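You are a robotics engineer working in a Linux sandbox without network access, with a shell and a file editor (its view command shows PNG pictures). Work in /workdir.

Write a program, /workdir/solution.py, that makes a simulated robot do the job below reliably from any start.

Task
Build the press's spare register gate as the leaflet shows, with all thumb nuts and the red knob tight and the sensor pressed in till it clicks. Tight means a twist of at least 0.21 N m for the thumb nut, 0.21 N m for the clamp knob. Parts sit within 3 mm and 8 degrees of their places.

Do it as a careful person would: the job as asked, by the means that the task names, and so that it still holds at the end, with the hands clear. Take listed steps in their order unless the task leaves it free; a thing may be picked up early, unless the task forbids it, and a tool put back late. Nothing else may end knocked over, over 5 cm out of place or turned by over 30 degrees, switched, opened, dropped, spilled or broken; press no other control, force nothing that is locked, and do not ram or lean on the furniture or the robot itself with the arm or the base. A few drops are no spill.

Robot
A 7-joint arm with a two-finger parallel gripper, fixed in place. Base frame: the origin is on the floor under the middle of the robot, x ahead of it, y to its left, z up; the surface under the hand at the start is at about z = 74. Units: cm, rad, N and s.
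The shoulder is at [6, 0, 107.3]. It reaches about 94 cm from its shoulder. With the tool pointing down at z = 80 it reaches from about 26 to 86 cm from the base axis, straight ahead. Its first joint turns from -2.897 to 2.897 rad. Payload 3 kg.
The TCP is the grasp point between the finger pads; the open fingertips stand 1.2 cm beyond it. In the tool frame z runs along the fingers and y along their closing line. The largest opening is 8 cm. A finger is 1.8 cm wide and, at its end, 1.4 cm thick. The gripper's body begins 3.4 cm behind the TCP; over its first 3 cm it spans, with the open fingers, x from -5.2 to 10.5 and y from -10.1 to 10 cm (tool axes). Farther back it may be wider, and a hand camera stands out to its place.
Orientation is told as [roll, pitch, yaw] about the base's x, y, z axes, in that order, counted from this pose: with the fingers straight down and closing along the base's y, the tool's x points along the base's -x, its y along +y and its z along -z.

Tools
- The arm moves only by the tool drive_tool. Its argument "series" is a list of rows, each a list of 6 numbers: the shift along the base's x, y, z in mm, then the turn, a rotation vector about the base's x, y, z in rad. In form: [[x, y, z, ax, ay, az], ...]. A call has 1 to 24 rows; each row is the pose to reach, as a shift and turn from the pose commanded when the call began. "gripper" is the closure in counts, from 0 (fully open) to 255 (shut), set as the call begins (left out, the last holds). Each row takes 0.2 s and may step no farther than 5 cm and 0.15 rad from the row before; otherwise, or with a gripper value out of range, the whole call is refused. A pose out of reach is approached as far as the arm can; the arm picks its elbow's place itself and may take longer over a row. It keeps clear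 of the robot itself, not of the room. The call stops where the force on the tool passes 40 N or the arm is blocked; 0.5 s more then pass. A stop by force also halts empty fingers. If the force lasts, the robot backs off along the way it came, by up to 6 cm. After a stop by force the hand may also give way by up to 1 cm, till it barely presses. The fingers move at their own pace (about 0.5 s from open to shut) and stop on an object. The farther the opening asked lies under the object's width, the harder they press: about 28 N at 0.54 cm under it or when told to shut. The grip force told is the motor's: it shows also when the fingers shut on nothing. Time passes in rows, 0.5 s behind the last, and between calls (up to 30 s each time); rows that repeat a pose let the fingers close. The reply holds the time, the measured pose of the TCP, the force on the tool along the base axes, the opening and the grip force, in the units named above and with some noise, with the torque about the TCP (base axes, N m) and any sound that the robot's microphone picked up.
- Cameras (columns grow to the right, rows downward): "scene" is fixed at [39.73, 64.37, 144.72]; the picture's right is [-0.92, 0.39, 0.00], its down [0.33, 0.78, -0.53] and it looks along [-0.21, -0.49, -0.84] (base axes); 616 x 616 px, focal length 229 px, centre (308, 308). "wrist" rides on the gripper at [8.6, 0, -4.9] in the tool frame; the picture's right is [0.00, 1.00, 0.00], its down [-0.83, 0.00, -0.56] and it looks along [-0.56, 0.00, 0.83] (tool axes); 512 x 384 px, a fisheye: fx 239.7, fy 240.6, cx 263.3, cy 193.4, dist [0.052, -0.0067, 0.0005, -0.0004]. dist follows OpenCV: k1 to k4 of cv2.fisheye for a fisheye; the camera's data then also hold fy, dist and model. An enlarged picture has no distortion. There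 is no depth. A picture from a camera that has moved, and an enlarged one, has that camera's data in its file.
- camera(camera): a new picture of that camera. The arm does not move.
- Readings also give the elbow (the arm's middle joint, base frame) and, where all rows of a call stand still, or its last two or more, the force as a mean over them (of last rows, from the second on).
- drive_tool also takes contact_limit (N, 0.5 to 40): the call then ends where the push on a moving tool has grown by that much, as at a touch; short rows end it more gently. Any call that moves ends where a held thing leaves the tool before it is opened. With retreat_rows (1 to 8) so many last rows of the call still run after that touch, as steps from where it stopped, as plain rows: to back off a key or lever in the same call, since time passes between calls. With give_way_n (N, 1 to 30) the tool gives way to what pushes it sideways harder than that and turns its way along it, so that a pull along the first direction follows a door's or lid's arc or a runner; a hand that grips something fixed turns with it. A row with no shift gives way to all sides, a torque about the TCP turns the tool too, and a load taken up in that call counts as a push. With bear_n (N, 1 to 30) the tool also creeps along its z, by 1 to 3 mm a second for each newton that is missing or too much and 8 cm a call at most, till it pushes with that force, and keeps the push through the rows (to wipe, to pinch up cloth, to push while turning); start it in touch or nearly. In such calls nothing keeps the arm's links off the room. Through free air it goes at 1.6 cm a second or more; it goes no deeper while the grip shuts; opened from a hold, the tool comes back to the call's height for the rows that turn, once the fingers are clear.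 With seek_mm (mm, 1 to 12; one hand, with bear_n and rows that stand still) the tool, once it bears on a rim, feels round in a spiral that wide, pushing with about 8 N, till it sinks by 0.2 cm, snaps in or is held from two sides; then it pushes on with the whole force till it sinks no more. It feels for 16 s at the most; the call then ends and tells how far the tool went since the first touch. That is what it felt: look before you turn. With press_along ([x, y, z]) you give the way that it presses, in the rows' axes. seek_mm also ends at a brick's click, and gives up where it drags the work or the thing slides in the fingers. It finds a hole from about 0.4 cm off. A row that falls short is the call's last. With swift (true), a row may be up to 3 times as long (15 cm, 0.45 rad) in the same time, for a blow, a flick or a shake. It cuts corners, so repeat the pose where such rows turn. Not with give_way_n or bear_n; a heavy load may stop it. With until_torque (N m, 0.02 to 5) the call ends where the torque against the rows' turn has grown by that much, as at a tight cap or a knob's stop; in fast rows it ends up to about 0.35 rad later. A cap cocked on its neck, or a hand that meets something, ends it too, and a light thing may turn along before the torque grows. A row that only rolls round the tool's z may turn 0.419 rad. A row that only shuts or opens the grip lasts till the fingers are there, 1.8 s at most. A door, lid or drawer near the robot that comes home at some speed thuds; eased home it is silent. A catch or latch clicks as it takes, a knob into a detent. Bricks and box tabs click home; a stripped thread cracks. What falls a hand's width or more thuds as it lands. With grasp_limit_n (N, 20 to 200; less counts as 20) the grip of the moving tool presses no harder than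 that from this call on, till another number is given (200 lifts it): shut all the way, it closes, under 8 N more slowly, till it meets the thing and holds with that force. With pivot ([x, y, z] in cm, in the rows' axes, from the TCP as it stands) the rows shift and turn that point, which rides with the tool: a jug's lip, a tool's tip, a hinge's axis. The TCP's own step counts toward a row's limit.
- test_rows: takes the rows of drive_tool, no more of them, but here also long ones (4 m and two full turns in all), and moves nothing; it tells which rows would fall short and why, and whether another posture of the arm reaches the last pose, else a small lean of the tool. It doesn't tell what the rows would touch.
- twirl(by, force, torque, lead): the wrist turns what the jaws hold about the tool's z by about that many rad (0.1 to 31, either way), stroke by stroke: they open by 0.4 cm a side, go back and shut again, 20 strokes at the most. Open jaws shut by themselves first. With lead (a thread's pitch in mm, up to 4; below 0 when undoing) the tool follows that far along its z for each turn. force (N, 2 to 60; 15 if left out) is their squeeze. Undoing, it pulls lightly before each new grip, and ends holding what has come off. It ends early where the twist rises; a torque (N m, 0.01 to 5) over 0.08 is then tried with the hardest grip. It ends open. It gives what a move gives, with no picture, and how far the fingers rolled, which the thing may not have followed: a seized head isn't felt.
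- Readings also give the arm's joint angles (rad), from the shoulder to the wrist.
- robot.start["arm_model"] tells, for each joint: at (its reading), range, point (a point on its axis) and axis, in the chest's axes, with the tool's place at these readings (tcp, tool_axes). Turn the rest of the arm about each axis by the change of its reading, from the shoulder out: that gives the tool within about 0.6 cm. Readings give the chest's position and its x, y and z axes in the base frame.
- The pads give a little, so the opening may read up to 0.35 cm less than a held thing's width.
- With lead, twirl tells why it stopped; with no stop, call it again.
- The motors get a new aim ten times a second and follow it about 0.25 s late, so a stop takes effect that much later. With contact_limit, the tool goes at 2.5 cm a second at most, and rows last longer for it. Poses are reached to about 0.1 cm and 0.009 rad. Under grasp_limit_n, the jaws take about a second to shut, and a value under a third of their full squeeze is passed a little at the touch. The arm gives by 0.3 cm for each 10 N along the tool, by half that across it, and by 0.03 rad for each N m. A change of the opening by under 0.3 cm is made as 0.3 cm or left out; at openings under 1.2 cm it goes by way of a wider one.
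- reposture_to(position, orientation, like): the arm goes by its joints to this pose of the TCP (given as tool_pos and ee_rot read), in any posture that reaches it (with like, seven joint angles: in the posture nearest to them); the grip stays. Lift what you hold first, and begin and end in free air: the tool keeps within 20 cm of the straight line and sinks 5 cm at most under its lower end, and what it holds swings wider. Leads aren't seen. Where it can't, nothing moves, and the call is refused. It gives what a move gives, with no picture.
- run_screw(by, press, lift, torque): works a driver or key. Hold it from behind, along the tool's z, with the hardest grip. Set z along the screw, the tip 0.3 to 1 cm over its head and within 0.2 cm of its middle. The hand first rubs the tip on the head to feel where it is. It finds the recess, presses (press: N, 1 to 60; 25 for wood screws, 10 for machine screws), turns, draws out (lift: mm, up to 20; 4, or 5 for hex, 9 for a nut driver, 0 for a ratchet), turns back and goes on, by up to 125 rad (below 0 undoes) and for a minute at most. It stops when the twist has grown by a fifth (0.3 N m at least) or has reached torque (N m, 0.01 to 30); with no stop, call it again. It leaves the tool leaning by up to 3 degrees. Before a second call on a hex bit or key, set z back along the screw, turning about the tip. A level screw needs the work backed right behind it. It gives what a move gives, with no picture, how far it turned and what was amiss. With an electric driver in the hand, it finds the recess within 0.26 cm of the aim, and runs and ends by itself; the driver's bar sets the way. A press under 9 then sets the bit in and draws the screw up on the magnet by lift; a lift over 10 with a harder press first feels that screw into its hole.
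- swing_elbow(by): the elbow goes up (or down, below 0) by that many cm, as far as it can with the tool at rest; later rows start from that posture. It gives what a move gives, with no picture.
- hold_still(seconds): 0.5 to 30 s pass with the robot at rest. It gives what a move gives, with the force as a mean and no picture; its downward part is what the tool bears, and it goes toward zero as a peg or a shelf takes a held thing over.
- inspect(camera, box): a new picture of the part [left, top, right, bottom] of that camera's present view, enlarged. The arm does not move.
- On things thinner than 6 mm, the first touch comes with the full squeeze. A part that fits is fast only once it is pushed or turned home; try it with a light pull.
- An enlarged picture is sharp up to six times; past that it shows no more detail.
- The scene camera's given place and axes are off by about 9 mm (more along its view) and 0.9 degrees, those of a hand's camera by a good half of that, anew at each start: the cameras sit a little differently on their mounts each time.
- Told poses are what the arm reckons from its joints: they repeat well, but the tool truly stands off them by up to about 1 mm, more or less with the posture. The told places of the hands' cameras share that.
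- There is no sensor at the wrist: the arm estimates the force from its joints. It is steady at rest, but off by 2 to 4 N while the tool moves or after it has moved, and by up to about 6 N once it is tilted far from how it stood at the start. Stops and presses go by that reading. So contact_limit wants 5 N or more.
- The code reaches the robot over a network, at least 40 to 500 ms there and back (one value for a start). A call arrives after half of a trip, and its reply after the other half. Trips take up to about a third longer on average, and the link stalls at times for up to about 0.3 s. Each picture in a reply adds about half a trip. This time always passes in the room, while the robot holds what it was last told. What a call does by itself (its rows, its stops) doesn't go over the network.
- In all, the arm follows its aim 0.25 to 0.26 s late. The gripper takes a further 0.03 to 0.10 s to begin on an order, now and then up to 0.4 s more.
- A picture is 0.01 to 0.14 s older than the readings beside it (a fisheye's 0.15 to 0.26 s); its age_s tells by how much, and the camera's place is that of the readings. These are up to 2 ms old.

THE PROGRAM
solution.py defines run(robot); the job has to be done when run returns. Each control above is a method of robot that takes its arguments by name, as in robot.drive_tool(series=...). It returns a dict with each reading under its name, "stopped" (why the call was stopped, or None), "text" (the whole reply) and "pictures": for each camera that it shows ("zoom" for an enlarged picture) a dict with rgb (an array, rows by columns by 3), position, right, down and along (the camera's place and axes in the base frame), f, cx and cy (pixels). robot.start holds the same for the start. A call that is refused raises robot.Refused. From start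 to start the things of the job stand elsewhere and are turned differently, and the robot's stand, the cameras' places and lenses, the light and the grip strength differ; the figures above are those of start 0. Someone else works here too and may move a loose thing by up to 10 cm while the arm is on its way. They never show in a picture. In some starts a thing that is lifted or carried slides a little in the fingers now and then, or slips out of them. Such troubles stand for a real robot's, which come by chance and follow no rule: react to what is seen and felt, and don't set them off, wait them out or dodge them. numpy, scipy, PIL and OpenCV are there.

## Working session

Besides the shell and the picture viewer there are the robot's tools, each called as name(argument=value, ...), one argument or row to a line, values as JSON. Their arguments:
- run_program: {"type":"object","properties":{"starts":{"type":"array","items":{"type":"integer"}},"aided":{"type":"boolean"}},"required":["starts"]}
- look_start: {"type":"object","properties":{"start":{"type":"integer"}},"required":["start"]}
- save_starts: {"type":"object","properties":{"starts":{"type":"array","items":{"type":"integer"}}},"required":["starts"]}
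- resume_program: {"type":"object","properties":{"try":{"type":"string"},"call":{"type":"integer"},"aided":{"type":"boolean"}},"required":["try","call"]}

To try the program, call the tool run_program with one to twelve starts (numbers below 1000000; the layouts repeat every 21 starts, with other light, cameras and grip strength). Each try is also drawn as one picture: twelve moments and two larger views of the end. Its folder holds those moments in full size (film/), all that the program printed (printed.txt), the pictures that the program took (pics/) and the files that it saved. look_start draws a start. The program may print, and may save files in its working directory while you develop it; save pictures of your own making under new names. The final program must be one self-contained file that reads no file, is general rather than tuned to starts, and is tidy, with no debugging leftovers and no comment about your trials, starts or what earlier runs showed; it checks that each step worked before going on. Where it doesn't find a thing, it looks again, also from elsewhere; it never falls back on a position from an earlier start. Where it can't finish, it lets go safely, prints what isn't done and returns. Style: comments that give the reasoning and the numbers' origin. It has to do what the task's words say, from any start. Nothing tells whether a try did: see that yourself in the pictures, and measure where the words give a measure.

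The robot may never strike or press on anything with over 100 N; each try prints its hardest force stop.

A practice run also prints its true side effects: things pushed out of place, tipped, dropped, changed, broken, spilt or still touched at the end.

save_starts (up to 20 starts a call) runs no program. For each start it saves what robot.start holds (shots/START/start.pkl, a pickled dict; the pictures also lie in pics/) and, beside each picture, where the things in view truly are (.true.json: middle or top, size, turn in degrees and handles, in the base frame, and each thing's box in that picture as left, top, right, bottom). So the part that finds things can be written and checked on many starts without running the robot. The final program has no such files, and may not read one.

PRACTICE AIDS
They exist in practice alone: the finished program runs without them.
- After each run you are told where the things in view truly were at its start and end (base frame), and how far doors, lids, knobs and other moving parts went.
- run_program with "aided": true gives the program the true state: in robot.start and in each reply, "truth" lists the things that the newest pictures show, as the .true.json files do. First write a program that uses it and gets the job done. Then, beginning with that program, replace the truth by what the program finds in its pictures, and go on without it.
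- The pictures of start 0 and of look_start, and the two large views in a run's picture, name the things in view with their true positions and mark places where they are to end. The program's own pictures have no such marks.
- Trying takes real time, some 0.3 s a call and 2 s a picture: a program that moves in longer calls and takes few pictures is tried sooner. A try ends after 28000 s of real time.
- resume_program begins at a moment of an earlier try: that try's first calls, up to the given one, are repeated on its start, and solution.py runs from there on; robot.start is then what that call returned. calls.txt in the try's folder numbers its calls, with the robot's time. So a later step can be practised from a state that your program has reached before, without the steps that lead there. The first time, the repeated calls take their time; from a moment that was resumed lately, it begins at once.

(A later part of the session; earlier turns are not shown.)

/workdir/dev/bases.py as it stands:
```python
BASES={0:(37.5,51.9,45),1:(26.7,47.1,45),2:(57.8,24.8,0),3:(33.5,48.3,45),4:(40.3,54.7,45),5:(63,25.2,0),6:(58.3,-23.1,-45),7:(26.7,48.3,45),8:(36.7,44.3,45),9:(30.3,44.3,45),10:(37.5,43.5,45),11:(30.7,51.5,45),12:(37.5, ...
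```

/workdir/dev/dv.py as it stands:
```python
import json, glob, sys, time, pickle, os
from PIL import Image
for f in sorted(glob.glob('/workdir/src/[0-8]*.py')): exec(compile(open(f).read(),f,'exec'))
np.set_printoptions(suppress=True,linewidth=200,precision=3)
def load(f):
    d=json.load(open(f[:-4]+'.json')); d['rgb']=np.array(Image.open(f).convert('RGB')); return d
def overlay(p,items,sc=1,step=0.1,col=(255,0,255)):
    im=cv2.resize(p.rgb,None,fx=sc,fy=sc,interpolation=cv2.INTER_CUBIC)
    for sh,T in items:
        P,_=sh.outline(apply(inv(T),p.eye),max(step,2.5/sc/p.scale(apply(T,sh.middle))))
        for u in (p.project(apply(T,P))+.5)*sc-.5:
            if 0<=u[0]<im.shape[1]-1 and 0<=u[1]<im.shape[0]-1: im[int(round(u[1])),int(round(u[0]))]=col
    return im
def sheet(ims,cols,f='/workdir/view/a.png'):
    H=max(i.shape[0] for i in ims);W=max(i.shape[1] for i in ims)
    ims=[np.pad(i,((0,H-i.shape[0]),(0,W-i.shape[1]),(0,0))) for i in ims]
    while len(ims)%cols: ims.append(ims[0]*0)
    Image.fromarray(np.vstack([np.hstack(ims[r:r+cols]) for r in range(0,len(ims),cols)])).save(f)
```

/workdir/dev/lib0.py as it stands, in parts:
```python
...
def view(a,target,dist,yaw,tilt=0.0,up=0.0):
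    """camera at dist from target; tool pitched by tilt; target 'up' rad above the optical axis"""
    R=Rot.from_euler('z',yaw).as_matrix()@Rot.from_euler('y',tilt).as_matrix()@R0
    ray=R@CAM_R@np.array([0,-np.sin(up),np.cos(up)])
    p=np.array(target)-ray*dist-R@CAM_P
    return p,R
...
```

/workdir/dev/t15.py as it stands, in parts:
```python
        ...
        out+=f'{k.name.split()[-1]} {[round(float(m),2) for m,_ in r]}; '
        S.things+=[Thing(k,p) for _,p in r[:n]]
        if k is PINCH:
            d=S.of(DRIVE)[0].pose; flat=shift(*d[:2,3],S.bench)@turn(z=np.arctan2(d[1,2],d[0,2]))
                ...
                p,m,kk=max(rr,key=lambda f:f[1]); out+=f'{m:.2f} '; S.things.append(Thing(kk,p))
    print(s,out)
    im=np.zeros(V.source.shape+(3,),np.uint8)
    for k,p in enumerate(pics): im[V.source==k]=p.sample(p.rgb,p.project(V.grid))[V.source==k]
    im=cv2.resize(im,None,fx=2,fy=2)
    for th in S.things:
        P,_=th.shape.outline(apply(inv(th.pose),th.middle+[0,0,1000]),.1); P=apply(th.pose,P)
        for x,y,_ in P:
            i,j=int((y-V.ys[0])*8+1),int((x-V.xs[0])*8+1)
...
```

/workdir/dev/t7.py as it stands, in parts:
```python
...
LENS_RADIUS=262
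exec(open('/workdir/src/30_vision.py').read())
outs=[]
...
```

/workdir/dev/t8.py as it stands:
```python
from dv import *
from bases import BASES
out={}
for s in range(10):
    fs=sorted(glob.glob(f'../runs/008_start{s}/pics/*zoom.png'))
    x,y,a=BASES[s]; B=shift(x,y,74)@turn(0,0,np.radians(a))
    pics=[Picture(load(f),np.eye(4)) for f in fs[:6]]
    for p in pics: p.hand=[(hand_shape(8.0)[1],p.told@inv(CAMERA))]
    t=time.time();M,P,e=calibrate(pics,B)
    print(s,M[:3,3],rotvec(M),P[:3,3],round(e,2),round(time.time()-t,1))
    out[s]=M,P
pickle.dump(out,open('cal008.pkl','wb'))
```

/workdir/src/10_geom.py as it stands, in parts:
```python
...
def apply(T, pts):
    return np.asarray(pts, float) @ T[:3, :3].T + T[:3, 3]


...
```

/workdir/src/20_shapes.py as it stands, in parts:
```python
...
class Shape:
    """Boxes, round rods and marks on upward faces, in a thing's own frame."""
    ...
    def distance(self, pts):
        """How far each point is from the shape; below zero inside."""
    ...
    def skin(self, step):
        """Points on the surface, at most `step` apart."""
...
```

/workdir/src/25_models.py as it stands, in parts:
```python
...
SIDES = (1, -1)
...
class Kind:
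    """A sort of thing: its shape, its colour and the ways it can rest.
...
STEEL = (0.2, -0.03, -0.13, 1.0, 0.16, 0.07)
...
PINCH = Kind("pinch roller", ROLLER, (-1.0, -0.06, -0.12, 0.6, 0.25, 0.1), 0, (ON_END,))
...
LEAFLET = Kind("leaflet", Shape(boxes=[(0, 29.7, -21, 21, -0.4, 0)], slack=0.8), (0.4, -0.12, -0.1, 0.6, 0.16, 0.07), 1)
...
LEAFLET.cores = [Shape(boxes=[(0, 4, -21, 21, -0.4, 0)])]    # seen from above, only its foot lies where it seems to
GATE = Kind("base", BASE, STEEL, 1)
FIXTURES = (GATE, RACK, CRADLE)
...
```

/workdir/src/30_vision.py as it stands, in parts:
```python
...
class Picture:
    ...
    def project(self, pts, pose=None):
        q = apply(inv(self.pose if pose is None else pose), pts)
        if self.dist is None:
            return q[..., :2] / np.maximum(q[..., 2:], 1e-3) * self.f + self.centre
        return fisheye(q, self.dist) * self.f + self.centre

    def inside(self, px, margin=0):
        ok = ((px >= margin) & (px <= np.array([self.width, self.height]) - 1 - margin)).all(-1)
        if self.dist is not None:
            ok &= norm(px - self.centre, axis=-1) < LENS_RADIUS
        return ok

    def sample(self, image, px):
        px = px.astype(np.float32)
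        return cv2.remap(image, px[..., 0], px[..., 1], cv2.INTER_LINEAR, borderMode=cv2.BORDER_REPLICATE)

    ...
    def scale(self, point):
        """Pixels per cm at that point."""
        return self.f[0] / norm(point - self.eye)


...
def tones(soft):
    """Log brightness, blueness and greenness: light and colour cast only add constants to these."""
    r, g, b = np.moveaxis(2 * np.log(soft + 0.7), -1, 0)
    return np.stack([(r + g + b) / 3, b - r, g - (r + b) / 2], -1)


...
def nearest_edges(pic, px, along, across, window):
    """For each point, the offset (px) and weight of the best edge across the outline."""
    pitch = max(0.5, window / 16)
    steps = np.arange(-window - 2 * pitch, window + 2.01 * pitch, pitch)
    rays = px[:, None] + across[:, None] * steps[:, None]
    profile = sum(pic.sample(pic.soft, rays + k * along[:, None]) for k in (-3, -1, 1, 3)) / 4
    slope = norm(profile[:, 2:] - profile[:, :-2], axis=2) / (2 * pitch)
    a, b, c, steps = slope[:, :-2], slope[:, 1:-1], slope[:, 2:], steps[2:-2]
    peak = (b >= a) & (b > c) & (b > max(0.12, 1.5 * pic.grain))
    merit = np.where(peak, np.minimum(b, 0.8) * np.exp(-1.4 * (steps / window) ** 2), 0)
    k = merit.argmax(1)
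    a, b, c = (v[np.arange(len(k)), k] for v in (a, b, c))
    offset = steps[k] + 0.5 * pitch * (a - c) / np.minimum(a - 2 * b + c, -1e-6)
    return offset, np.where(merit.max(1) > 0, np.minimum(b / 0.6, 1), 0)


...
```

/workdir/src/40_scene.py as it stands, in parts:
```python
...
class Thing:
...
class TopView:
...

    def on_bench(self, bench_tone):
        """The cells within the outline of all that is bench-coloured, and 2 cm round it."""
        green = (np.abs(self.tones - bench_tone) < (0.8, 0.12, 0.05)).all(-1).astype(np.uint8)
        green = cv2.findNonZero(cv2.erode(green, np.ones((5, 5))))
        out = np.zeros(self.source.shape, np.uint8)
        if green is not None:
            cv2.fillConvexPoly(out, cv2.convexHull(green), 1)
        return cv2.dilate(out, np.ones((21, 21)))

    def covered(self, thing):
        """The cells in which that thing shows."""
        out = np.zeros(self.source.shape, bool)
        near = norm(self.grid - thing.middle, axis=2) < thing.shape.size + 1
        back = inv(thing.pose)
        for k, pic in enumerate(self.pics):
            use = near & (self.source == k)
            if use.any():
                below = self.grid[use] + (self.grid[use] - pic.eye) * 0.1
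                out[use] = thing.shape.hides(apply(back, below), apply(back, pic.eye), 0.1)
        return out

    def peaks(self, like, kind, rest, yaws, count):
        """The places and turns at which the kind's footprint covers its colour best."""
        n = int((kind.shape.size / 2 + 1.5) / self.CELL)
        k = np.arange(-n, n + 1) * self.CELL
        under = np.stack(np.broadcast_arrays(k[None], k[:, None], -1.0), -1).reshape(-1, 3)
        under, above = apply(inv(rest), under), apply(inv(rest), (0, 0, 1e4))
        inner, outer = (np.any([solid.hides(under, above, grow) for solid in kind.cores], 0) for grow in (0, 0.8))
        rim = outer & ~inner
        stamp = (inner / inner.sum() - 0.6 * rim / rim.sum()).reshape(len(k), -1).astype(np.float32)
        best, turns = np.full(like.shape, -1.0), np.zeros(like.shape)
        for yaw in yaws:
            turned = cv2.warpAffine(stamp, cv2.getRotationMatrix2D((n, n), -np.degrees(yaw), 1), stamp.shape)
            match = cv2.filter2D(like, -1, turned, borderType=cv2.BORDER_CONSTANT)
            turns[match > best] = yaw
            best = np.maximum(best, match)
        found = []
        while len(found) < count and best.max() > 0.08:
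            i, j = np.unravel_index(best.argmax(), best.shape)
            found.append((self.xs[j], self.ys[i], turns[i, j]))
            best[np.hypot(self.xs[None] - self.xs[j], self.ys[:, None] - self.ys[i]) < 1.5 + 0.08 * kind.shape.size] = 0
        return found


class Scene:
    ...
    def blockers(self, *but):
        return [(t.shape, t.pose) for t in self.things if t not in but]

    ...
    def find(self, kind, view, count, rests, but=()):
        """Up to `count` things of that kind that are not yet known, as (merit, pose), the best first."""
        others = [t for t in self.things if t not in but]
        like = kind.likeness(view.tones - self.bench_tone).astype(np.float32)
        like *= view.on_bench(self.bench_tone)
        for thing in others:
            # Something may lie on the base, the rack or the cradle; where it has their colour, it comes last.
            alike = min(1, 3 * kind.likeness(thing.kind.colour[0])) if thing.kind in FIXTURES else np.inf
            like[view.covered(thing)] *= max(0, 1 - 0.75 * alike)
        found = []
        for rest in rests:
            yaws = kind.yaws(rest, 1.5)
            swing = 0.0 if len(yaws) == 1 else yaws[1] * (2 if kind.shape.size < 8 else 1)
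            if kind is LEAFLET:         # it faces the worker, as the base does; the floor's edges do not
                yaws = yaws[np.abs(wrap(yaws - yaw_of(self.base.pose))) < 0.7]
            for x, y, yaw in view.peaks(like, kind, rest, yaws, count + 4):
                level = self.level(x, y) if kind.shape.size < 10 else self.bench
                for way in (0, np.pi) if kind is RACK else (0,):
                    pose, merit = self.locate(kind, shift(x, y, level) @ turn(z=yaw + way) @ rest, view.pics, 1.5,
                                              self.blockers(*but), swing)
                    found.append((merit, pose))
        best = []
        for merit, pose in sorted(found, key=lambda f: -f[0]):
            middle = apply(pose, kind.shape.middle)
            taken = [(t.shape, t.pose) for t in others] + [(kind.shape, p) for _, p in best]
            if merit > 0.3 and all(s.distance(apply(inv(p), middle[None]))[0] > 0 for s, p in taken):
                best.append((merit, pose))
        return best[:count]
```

View /workdir/view/a.png

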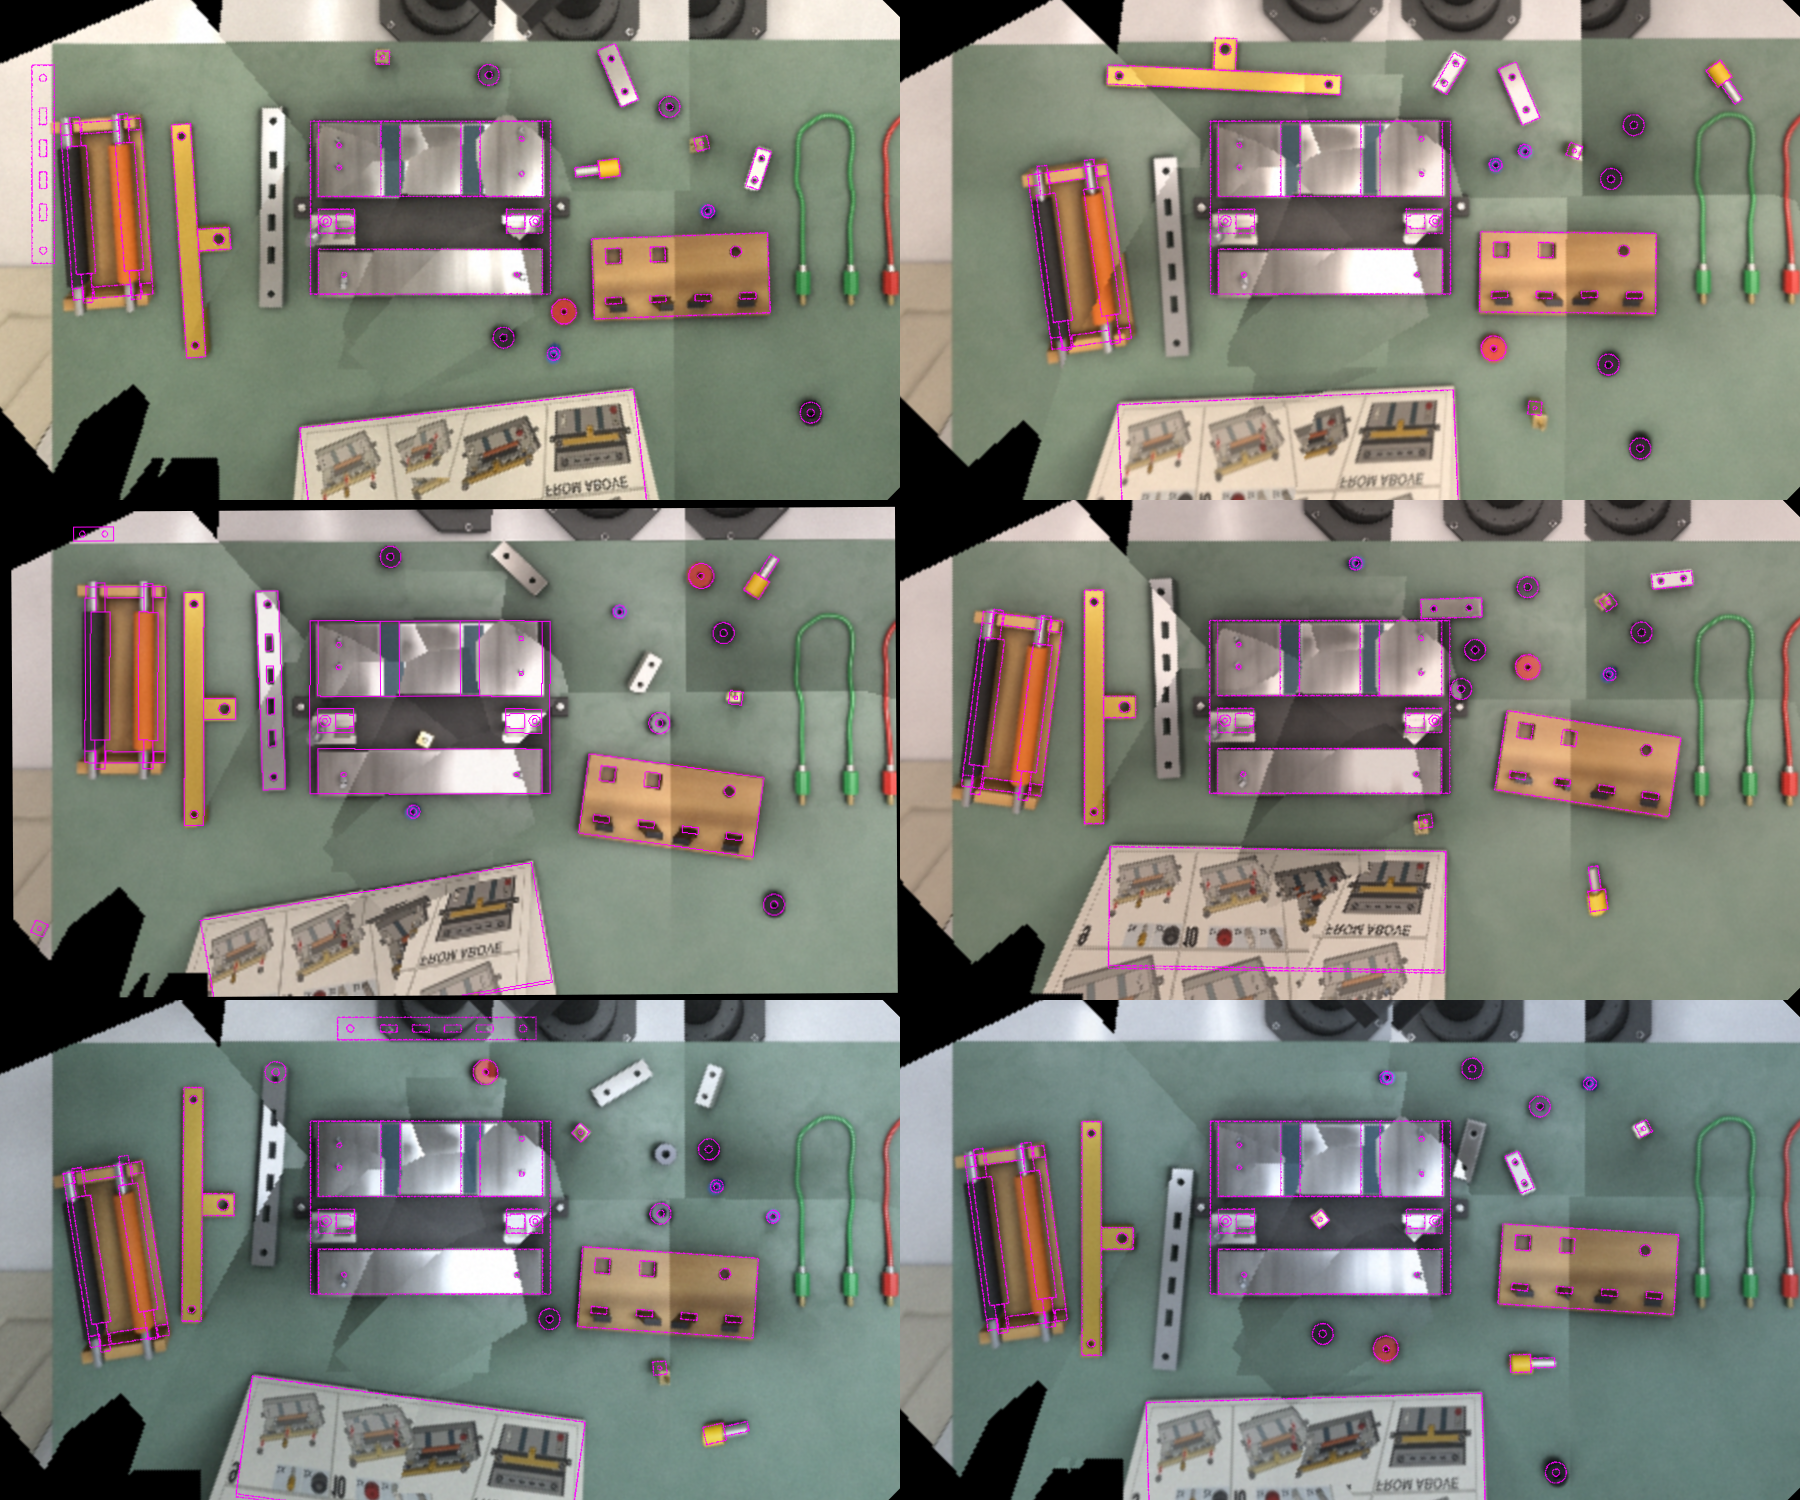

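```bash
cd /workdir && python - <<'E'
s=open('src/40_scene.py').read()
s=s.replace("        like *= view.on_bench(self.bench_tone)\n","")
s=s.replace('''    def on_bench(self, bench_tone):
        """The cells within the outline of all that is bench-coloured, and 2 cm round it."""
''','''    def on_bench(self, bench_tone):
        """The cells within the outline of all that is bench-coloured."""
''').replace("return cv2.dilate(out, np.ones((21, 21)))","return out")
s=s.replace("def peaks(self, like, kind, rest, yaws, count)","def peaks(self, like, where, kind, rest, yaws, count)").replace("view.peaks(like, kind","view.peaks(like, where, kind").replace("        found = []\n        while","        best *= where\n        found = []\n        while").replace("        found = []\n        for rest in rests","        found, where = [], view.on_bench(self.bench_tone)\n        for rest in rests").replace("0.6 * rim","0.85 * rim")
open('src/40_scene.py','w').write(s)
s=open('dev/t15.py').read()
s=s.replace("    print(s,out)","""    print(s,out)
    for ss,X,Y in ((7,-6.8,-29),(5,3.3,.6)):
        if s==ss:
            c=apply(B,(X,Y,0)); i,j=int((c[1]-V.ys[0])*4),int((c[0]-V.xs[0])*4); print((V.tones[i,j-6:j+7:2]-S.bench_tone).T)""")
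open('dev/t15.py','w').write(s)
E
cd dev;  (python t15.py 0 2 4 8 > /tmp/a.txt &) ; sleep 3; python t15.py 1 3 5 6 7 9; cat /tmp/a.txt
```

```text
1 leaflet [0.94]; rack [0.72, 0.63]; 0.82 0.73 0.76 0.81 roller [0.94]; roller [0.97, 0.31]; cradle [0.78, 0.18] bar [0.8, 0.35]; bar [0.81]; guide [0.79, 0.54]; pad [0.92, 0.3]; sensor [0.7, 0.53]; knob [0.81, 0.51]; spring [0.94, 0.61, 0.31]; block [0.87, 0.82, 0.62]; nut [0.87, 0.86, 0.85, 0.79, 0.44]; 
3 leaflet [0.76, 0.61]; rack [0.68, 0.36]; 0.64 0.61 0.52 0.66 roller [0.62]; roller [0.84]; cradle [0.63, 0.09] bar [0.95]; bar [0.72]; guide [0.82, 0.67]; pad [0.82, 0.62]; sensor [0.74, 0.59]; knob [0.65, 0.47]; spring [0.63, 0.54]; block [0.68, 0.64]; nut [0.74, 0.73, 0.69, 0.64, 0.37]; 
5 leaflet [0.81]; rack [0.9, 0.64]; 0.89 0.84 0.79 0.85 roller [0.92]; roller [0.98]; cradle [0.54, 0.06] bar [0.8, 0.5]; bar [0.83]; guide [0.92, 0.55]; pad [0.87, 0.54]; sensor [0.76, 0.52]; knob [0.69, 0.55]; spring [0.91, 0.72]; block [0.77, 0.76]; nut [0.86, 0.84, 0.81, 0.74, 0.73]; 
[[ 0.677  0.197  0.383  0.553  0.132  0.463  0.4  ]
 [-0.042 -0.213 -0.178 -0.146 -0.095 -0.042 -0.046]
 [-0.076 -0.049 -0.044 -0.044 -0.119 -0.126 -0.13 ]]
6 leaflet [0.99, 0.52]; rack [0.93, 0.64]; 0.90 0.83 0.92 0.91 roller [0.91]; roller [0.91, 0.32]; cradle [0.07, 0.57] bar [0.93]; bar [0.9]; guide [0.97, 0.88]; pad [0.96, 0.64]; sensor [0.77, 0.51]; knob [0.8, 0.43]; spring [0.96, 0.96]; block [0.86, 0.86, 0.57]; nut [0.93, 0.92, 0.9, 0.85, 0.52]; 
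7 leaflet [0.86]; rack [0.94, 0.64]; 0.78 0.82 0.75 0.87 roller [0.83]; roller [0.88, 0.31]; cradle [0.52, 0.06] bar [0.92, 0.49]; bar [0.91]; guide [0.88, 0.49]; pad [0.86]; sensor [0.64, 0.5]; knob [0.67, 0.44]; spring [0.89, 0.88]; block [0.91, 0.69]; nut [0.86, 0.81, 0.8, 0.77, 0.32]; 
[[-0.867 -0.436  0.023 -0.014  0.087  0.16   0.183]
 [ 0.018  0.04   0.023  0.024  0.002  0.003 -0.007]
 [-0.032 -0.097 -0.119 -0.062 -0.039 -0.023 -0.018]]
9 leaflet [0.89]; rack [0.93, 0.53]; 0.87 0.85 0.89 0.80 roller [0.91]; roller [0.85]; cradle [0.66, 0.05] bar [0.91, 0.4]; bar [0.87]; guide [0.85, 0.42]; pad [0.89]; sensor [0.72, 0.56]; knob [0.69, 0.48]; spring [0.88, 0.86]; block [0.83, 0.82]; nut [0.83, 0.78, 0.74, 0.74, 0.47]; 
0 leaflet [0.95]; rack [0.82, 0.62]; 0.80 0.80 0.73 0.79 roller [0.91]; roller [0.85]; cradle [0.63, 0.09] bar [0.95, 0.53]; bar [0.81]; guide [0.89, 0.4]; pad [0.79, 0.58]; sensor [0.8, 0.57]; knob [0.71, 0.61]; spring [0.85, 0.76]; block [0.83, 0.81]; nut [0.84, 0.81, 0.8, 0.74, 0.31]; 
2 leaflet [0.91]; rack [0.95, 0.49]; 0.79 0.86 0.80 0.84 roller [0.91]; roller [0.94]; cradle [0.55, 0.09] bar [0.93]; bar [0.9]; guide [0.86, 0.36]; pad [0.92, 0.31]; sensor [0.74, 0.49]; knob [0.7, 0.49]; spring [0.91, 0.9]; block [0.84, 0.81]; nut [0.84, 0.84, 0.82, 0.73]; 
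4 leaflet [0.86]; rack [0.94, 0.47]; 0.77 0.88 0.84 0.85 roller [0.89]; roller [0.94, 0.35]; cradle [0.59, 0.13] bar [0.94]; bar [0.9]; guide [0.99, 0.62]; pad [0.97, 0.7]; sensor [0.73, 0.46]; knob [0.77, 0.45]; spring [0.98, 0.92]; block [0.93, 0.86, 0.64]; nut [0.88, 0.85, 0.78, 0.72, 0.65]; 
8 leaflet [0.86]; rack [0.93, 0.59]; 0.95 0.95 0.89 0.89 roller [0.95]; roller [0.97]; cradle [0.65, 0.08] bar [0.98, 0.32]; bar [0.91]; guide [0.92, 0.43]; pad [0.77, 0.31]; sensor [0.72, 0.53]; knob [0.73, 0.49]; spring [0.98, 0.94]; block [0.9, 0.9, 0.55]; nut [0.92, 0.89, 0.87, 0.87]; 
```

```bash
cd /workdir/dev && cat >> dv.py <<'E'
def crop(pics,shape,pose,txt='',size=220,extra=()):
    c=apply(pose,shape.middle)
    p=max(pics,key=lambda p:(p.inside(p.project(c),15) and apply(inv(p.pose),c)[2]>0)*p.scale(c))
    sc=max(1,min(4,size/(p.scale(c)*(shape.size+3))))
    im=overlay(p,[(shape,pose)]+list(extra),sc); u=(p.project(c)*sc).astype(int)
    im=np.pad(im,((size,size),(size,size),(0,0))); u=np.clip(u,0,im.shape[0]-2*size)
    im=im[u[1]+size//2:u[1]+size//2+size,u[0]+size//2:u[0]+size//2+size].copy()
    cv2.putText(im,txt,(2,12),0,.42,(255,255,0)); return im
E
python - <<'E'
s=open('t15.py').read()
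i=s.index("    for ss,X,Y"); s=s[:i]+"sheet(ims,8)\n"
s=s.replace("        S.things+=[Thing","""        if len(r)>n and r[n][0]>.5 and k not in (SENSOR,KNOB,RACK,LEAFLET,BRIDGE) or (s==3 and k is PAD) or (s==0 and k is KNOB): ims+=[crop(pics,k.shape,p,f'{s} {k.name} {m:.2f}') for m,p in r[n-(r[n-1][0]-r[n][0]<.21):]]
        S.things+=[Thing""")
open('t16.py','w').write(s)
E
python t16.py 0 1 3 4 5 6 8 >/dev/null
```

```text
(no output)
```

View /workdir/view/a.png

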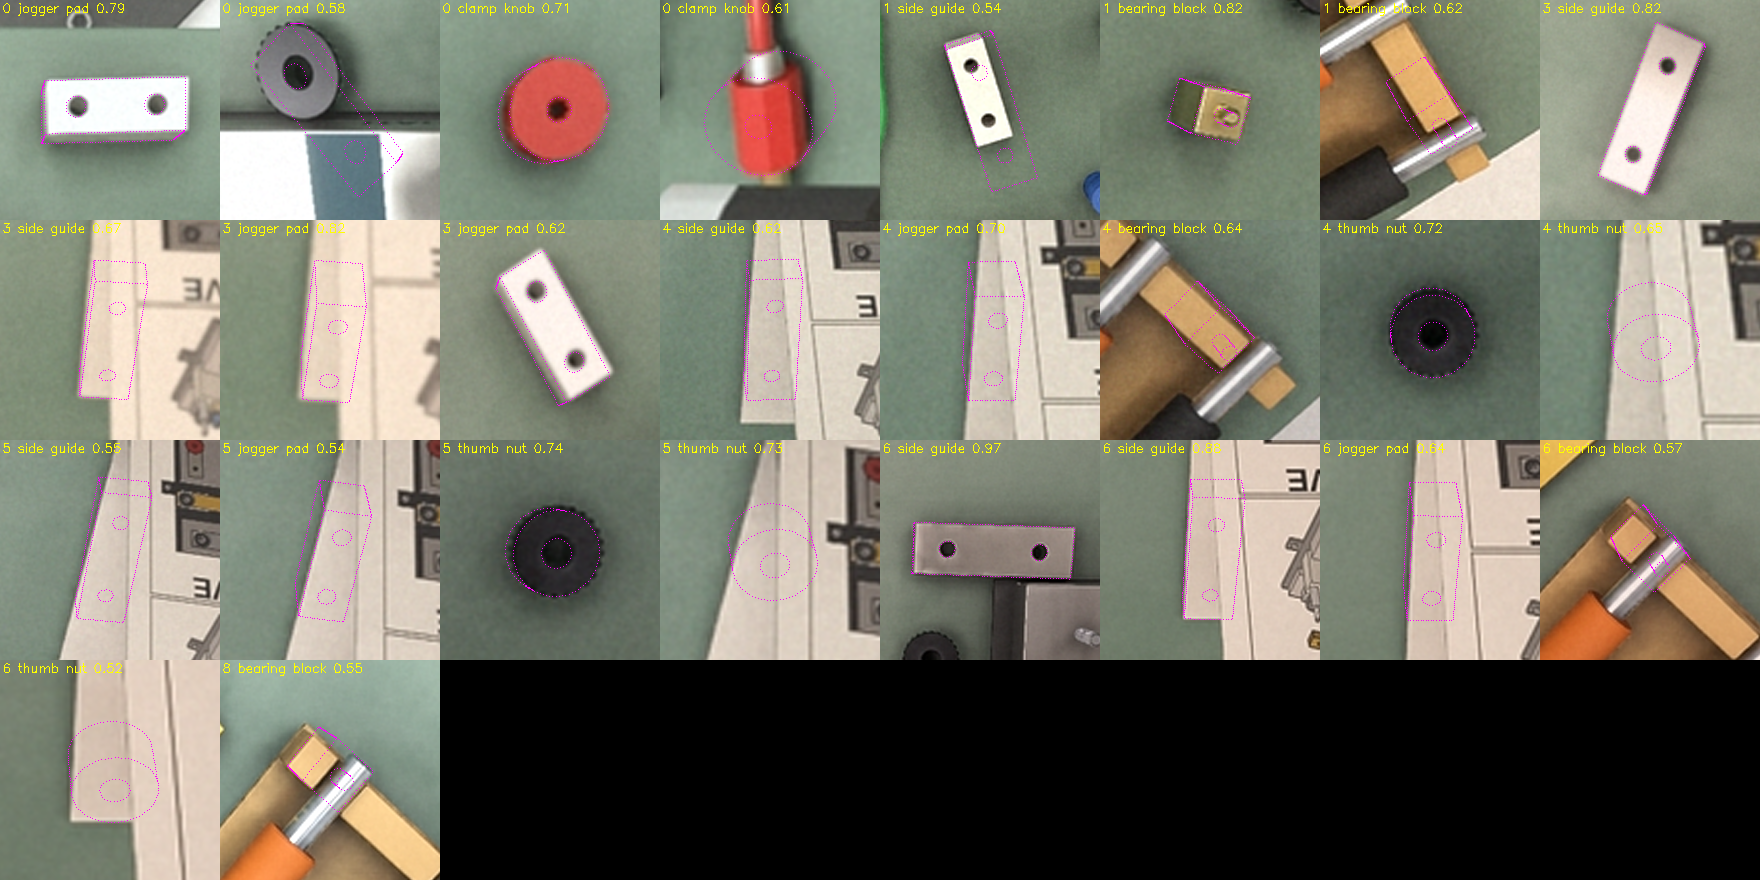

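```bash
cd /workdir && python - <<'E'
s=open('src/30_vision.py').read()
old=s[s.index('    profile = sum(pic.sample'):s.index('    merit = np.where')]
new='''    before, after = (pic.sample(pic.soft, rays + s * along[:, None]) + pic.sample(pic.soft, rays + 3 * s * along[:, None])
                     for s in SIDES)
    profile = (before + after) / 4
    slope = norm(profile[:, 2:] - profile[:, :-2], axis=2) / (2 * pitch)
    askew = norm(before - after, axis=2)[:, 2:-2] / 8          # the slope along the outline
    a, b, c, steps = slope[:, :-2], slope[:, 1:-1], slope[:, 2:], steps[2:-2]
    peak = (b >= a) & (b > c) & (b > max(0.12, 1.5 * pic.grain)) & (b > 2 * askew)
'''
s=s.replace(old,new)
open('src/30_vision.py','w').write(s)
s=open('src/40_scene.py').read()
old=s[s.index('            middle = apply(pose, kind.shape.middle)\n            taken'):s.index('                best.append')]
new='''            skin = apply(pose, kind.shape.skin(0.5))
            taken = self.blockers(*but) + [(kind.shape, p) for _, p in best]
            if merit > 0.3 and all(s.distance(apply(inv(p), skin)).min() > -0.35 for s, p in taken):
'''
s=s.replace(old,new)
open('src/40_scene.py','w').write(s)
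s=open('src/25_models.py').read()
s=s.replace('GATE = Kind','STAND = Kind("stand", Shape(hidden=[(0, 20, -21.3, 21.3, -1, 0.4)], slack=0.3), STEEL, 1)      # the plate under it\nGATE = Kind')
open('src/25_models.py','w').write(s)
s=open('dev/t15.py').read()
i=s.index("    for ss,X,Y"); j=s.index("    im=np.zeros(V.source"); s=s[:i]+s[j:]
s=s.replace("        if k is PINCH:","        if k is LEAFLET: S.things.append(Thing(STAND,r[0][1]@inv(k.rests[0])))\n        if k is PINCH:").replace("    for th in S.things:\n","    for th in S.things:\n        if th.kind is STAND: continue\n")
open('dev/t15.py','w').write(s)
E
cd dev; python t8.py | awk '{print $(NF-1)}' | xargs; (python t15.py 0 2 4 8 > /tmp/a.txt &) ; sleep 3; python t15.py 1 3 5 6 7 9; cat /tmp/a.txt
```

```text
Traceback (most recent call last):
  File "/workdir/dev/t8.py", line 1, in <module>
    from dv import *
  File "/workdir/dev/dv.py", line 3, in <module>
    for f in sorted(glob.glob('/workdir/src/[0-8]*.py')): exec(compile(open(f).read(),f,'exec'))
                                                          ~~~~^^^^^^^^^^^^^^^^^^^^^^^^^^^^^^^^^^
  File "/workdir/src/25_models.py", line 108, in <module>
    STAND = Kind("stand", Shape(hidden=[(0, 20, -21.3, 21.3, -1, 0.4)], slack=0.3), STEEL, 1)      # the plate under it
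  File "/workdir/src/25_models.py", line 45, in __init__
    self.cores = [Shape(boxes=[box]) for box in shape.boxes] or [Shape(rods=shape.rods[:1])]    # of that colour
                                                                 ~~~~~^^^^^^^^^^^^^^^^^^^^^
  File "/workdir/src/20_shapes.py", line 16, in __init__
    self.low, self.high = self.solids[:, :, 0].min(0), self.solids[:, :, 1].max(0)
                          ~~~~~~~~~~~^^^^^^^^^
IndexError: too many indices for array: array is 1-dimensional, but 3 were indexed
Traceback (most recent call last):
  File "/workdir/dev/t15.py", line 1, in <module>
    from dv import *
  File "/workdir/dev/dv.py", line 3, in <module>
    for f in sorted(glob.glob('/workdir/src/[0-8]*.py')): exec(compile(open(f).read(),f,'exec'))
                                                          ~~~~^^^^^^^^^^^^^^^^^^^^^^^^^^^^^^^^^^
  File "/workdir/src/25_models.py", line 108, in <module>
    STAND = Kind("stand", Shape(hidden=[(0, 20, -21.3, 21.3, -1, 0.4)], slack=0.3), STEEL, 1)      # the plate under it
  File "/workdir/src/25_models.py", line 45, in __init__
    self.cores = [Shape(boxes=[box]) for box in shape.boxes] or [Shape(rods=shape.rods[:1])]    # of that colour
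                                                                 ~~~~~^^^^^^^^^^^^^^^^^^^^^
  File "/workdir/src/20_shapes.py", line 16, in __init__
    self.low, self.high = self.solids[:, :, 0].min(0), self.solids[:, :, 1].max(0)
                          ~~~~~~~~~~~^^^^^^^^^
IndexError: too many indices for array: array is 1-dimensional, but 3 were indexed
Traceback (most recent call last):
  File "/workdir/dev/t15.py", line 1, in <module>
    from dv import *
  File "/workdir/dev/dv.py", line 3, in <module>
    for f in sorted(glob.glob('/workdir/src/[0-8]*.py')): exec(compile(open(f).read(),f,'exec'))
                                                          ~~~~^^^^^^^^^^^^^^^^^^^^^^^^^^^^^^^^^^
  File "/workdir/src/25_models.py", line 108, in <module>
    STAND = Kind("stand", Shape(hidden=[(0, 20, -21.3, 21.3, -1, 0.4)], slack=0.3), STEEL, 1)      # the plate under it
  File "/workdir/src/25_models.py", line 45, in __init__
    self.cores = [Shape(boxes=[box]) for box in shape.boxes] or [Shape(rods=shape.rods[:1])]    # of that colour
                                                                 ~~~~~^^^^^^^^^^^^^^^^^^^^^
  File "/workdir/src/20_shapes.py", line 16, in __init__
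    self.low, self.high = self.solids[:, :, 0].min(0), self.solids[:, :, 1].max(0)
                          ~~~~~~~~~~~^^^^^^^^^
IndexError: too many indices for array: array is 1-dimensional, but 3 were indexed
```

```bash
cd /workdir && sed -i 's|Shape(hidden=\[(0, 20, -21.3, 21.3, -1, 0.4)\], slack=0.3)|Shape(boxes=[(0, 20, -21.3, 21.3, -1, 0.4)], slack=0.3)|' src/25_models.py; cd dev; python t8.py | awk '{print $(NF-1)}' | xargs; (python t15.py 0 2 4 8 > /tmp/a.txt &) ; sleep 3; python t15.py 1 3 5 6 7 9; cat /tmp/a.txt
```

```text
0.36 0.42 0.35 0.58 0.32 0.38 0.39 0.35 0.36 0.38
1 leaflet [0.94, 0.68]; rack [0.7, 0.61]; 0.68 0.57 0.62 0.68 roller [0.86]; roller [0.89]; cradle [0.7, 0.16] bar [0.77]; bar [0.79]; guide [0.71, 0.43]; pad [0.91, 0.9]; sensor [0.59, 0.39]; knob [0.82, 0.34]; spring [0.88, 0.54]; block [0.71, 0.66, 0.39]; nut [0.86, 0.85, 0.82, 0.78]; 
3 leaflet [0.76, 0.6]; rack [0.64, 0.48]; 0.59 0.50 0.39 0.54 roller [0.53]; roller [0.75]; cradle [0.54, 0.04] bar [0.93]; bar [0.7]; guide [0.75]; pad [0.55, 0.54]; sensor [0.56, 0.43]; knob [0.6]; spring [0.56, 0.46]; block [0.47, 0.47, 0.45]; nut [0.72, 0.69, 0.65, 0.62]; 
5 leaflet [0.8, 0.56]; rack [0.9, 0.77]; 0.84 0.80 0.64 0.75 roller [0.83]; roller [0.92]; cradle [0.45, 0.04] bar [0.78]; bar [0.8]; guide [0.88, 0.87]; pad [0.88, 0.83]; sensor [0.58, 0.39]; knob [0.69, 0.34]; spring [0.84, 0.77]; block [0.68, 0.61, 0.32]; nut [0.86, 0.81, 0.79, 0.74]; 
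6 leaflet [0.99, 0.87]; rack [0.91, 0.74]; 0.94 0.75 0.82 0.75 roller [0.84]; roller [0.88, 0.85]; cradle [0.05, 0.49] bar [0.9]; bar [0.88]; guide [0.94, 0.34]; pad [0.89]; sensor [0.68, 0.45]; knob [0.79]; spring [0.93, 0.92]; block [0.75, 0.74, 0.33]; nut [0.91, 0.88, 0.88, 0.85]; 
7 leaflet [0.86, 0.62]; rack [0.93, 0.79]; 0.71 0.69 0.70 0.67 roller [0.7, 0.69]; roller [0.78]; cradle [0.56, 0.05] bar [0.91]; bar [0.9]; guide [0.82, 0.41]; pad [0.82]; sensor [0.47, 0.35]; knob [0.67]; spring [0.85, 0.83]; block [0.77, 0.76, 0.57]; nut [0.86, 0.82, 0.8, 0.74]; 
9 leaflet [0.89, 0.69]; rack [0.92, 0.76]; 0.82 0.72 0.77 0.68 roller [0.78]; roller [0.75]; cradle [0.61, 0.04] bar [0.87]; bar [0.85]; guide [0.82]; pad [0.86, 0.5]; sensor [0.57, 0.36]; knob [0.68]; spring [0.84, 0.8]; block [0.73, 0.69, 0.39]; nut [0.8, 0.78, 0.74, 0.73, 0.34]; 
0 leaflet [0.95, 0.76]; rack [0.77, 0.62]; 0.71 0.68 0.60 0.65 roller [0.8]; roller [0.75]; cradle [0.54, 0.07] bar [0.93]; bar [0.79]; guide [0.82]; pad [0.72]; sensor [0.59, 0.43]; knob [0.67]; spring [0.79, 0.7]; block [0.69, 0.69, 0.68]; nut [0.81, 0.8, 0.8, 0.74]; 
2 leaflet [0.91, 0.65]; rack [0.93, 0.78]; 0.84 0.70 0.67 0.70 roller [0.83]; roller [0.88]; cradle [0.48, 0.07] bar [0.9]; bar [0.89]; guide [0.82]; pad [0.88]; sensor [0.62, 0.37]; knob [0.7]; spring [0.88, 0.87, 0.84]; block [0.74, 0.67, 0.32]; nut [0.85, 0.83, 0.81, 0.74]; 
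4 leaflet [0.86, 0.67]; rack [0.93, 0.8]; 0.72 0.80 0.65 0.74 roller [0.83]; roller [0.82]; cradle [0.51, 0.09] bar [0.92]; bar [0.89]; guide [0.96, 0.36]; pad [0.93]; sensor [0.61]; knob [0.77]; spring [0.9, 0.89]; block [0.79, 0.69, 0.55]; nut [0.87, 0.83, 0.78, 0.74]; 
8 leaflet [0.86, 0.61]; rack [0.92, 0.78]; 0.85 0.85 0.73 0.77 roller [0.86]; roller [0.92]; cradle [0.59, 0.07] bar [0.96]; bar [0.9]; guide [0.87, 0.57]; pad [0.75]; sensor [0.56, 0.31]; knob [0.74]; spring [0.95, 0.91]; block [0.81, 0.79, 0.4]; nut [0.91, 0.9, 0.88, 0.86]; 
```

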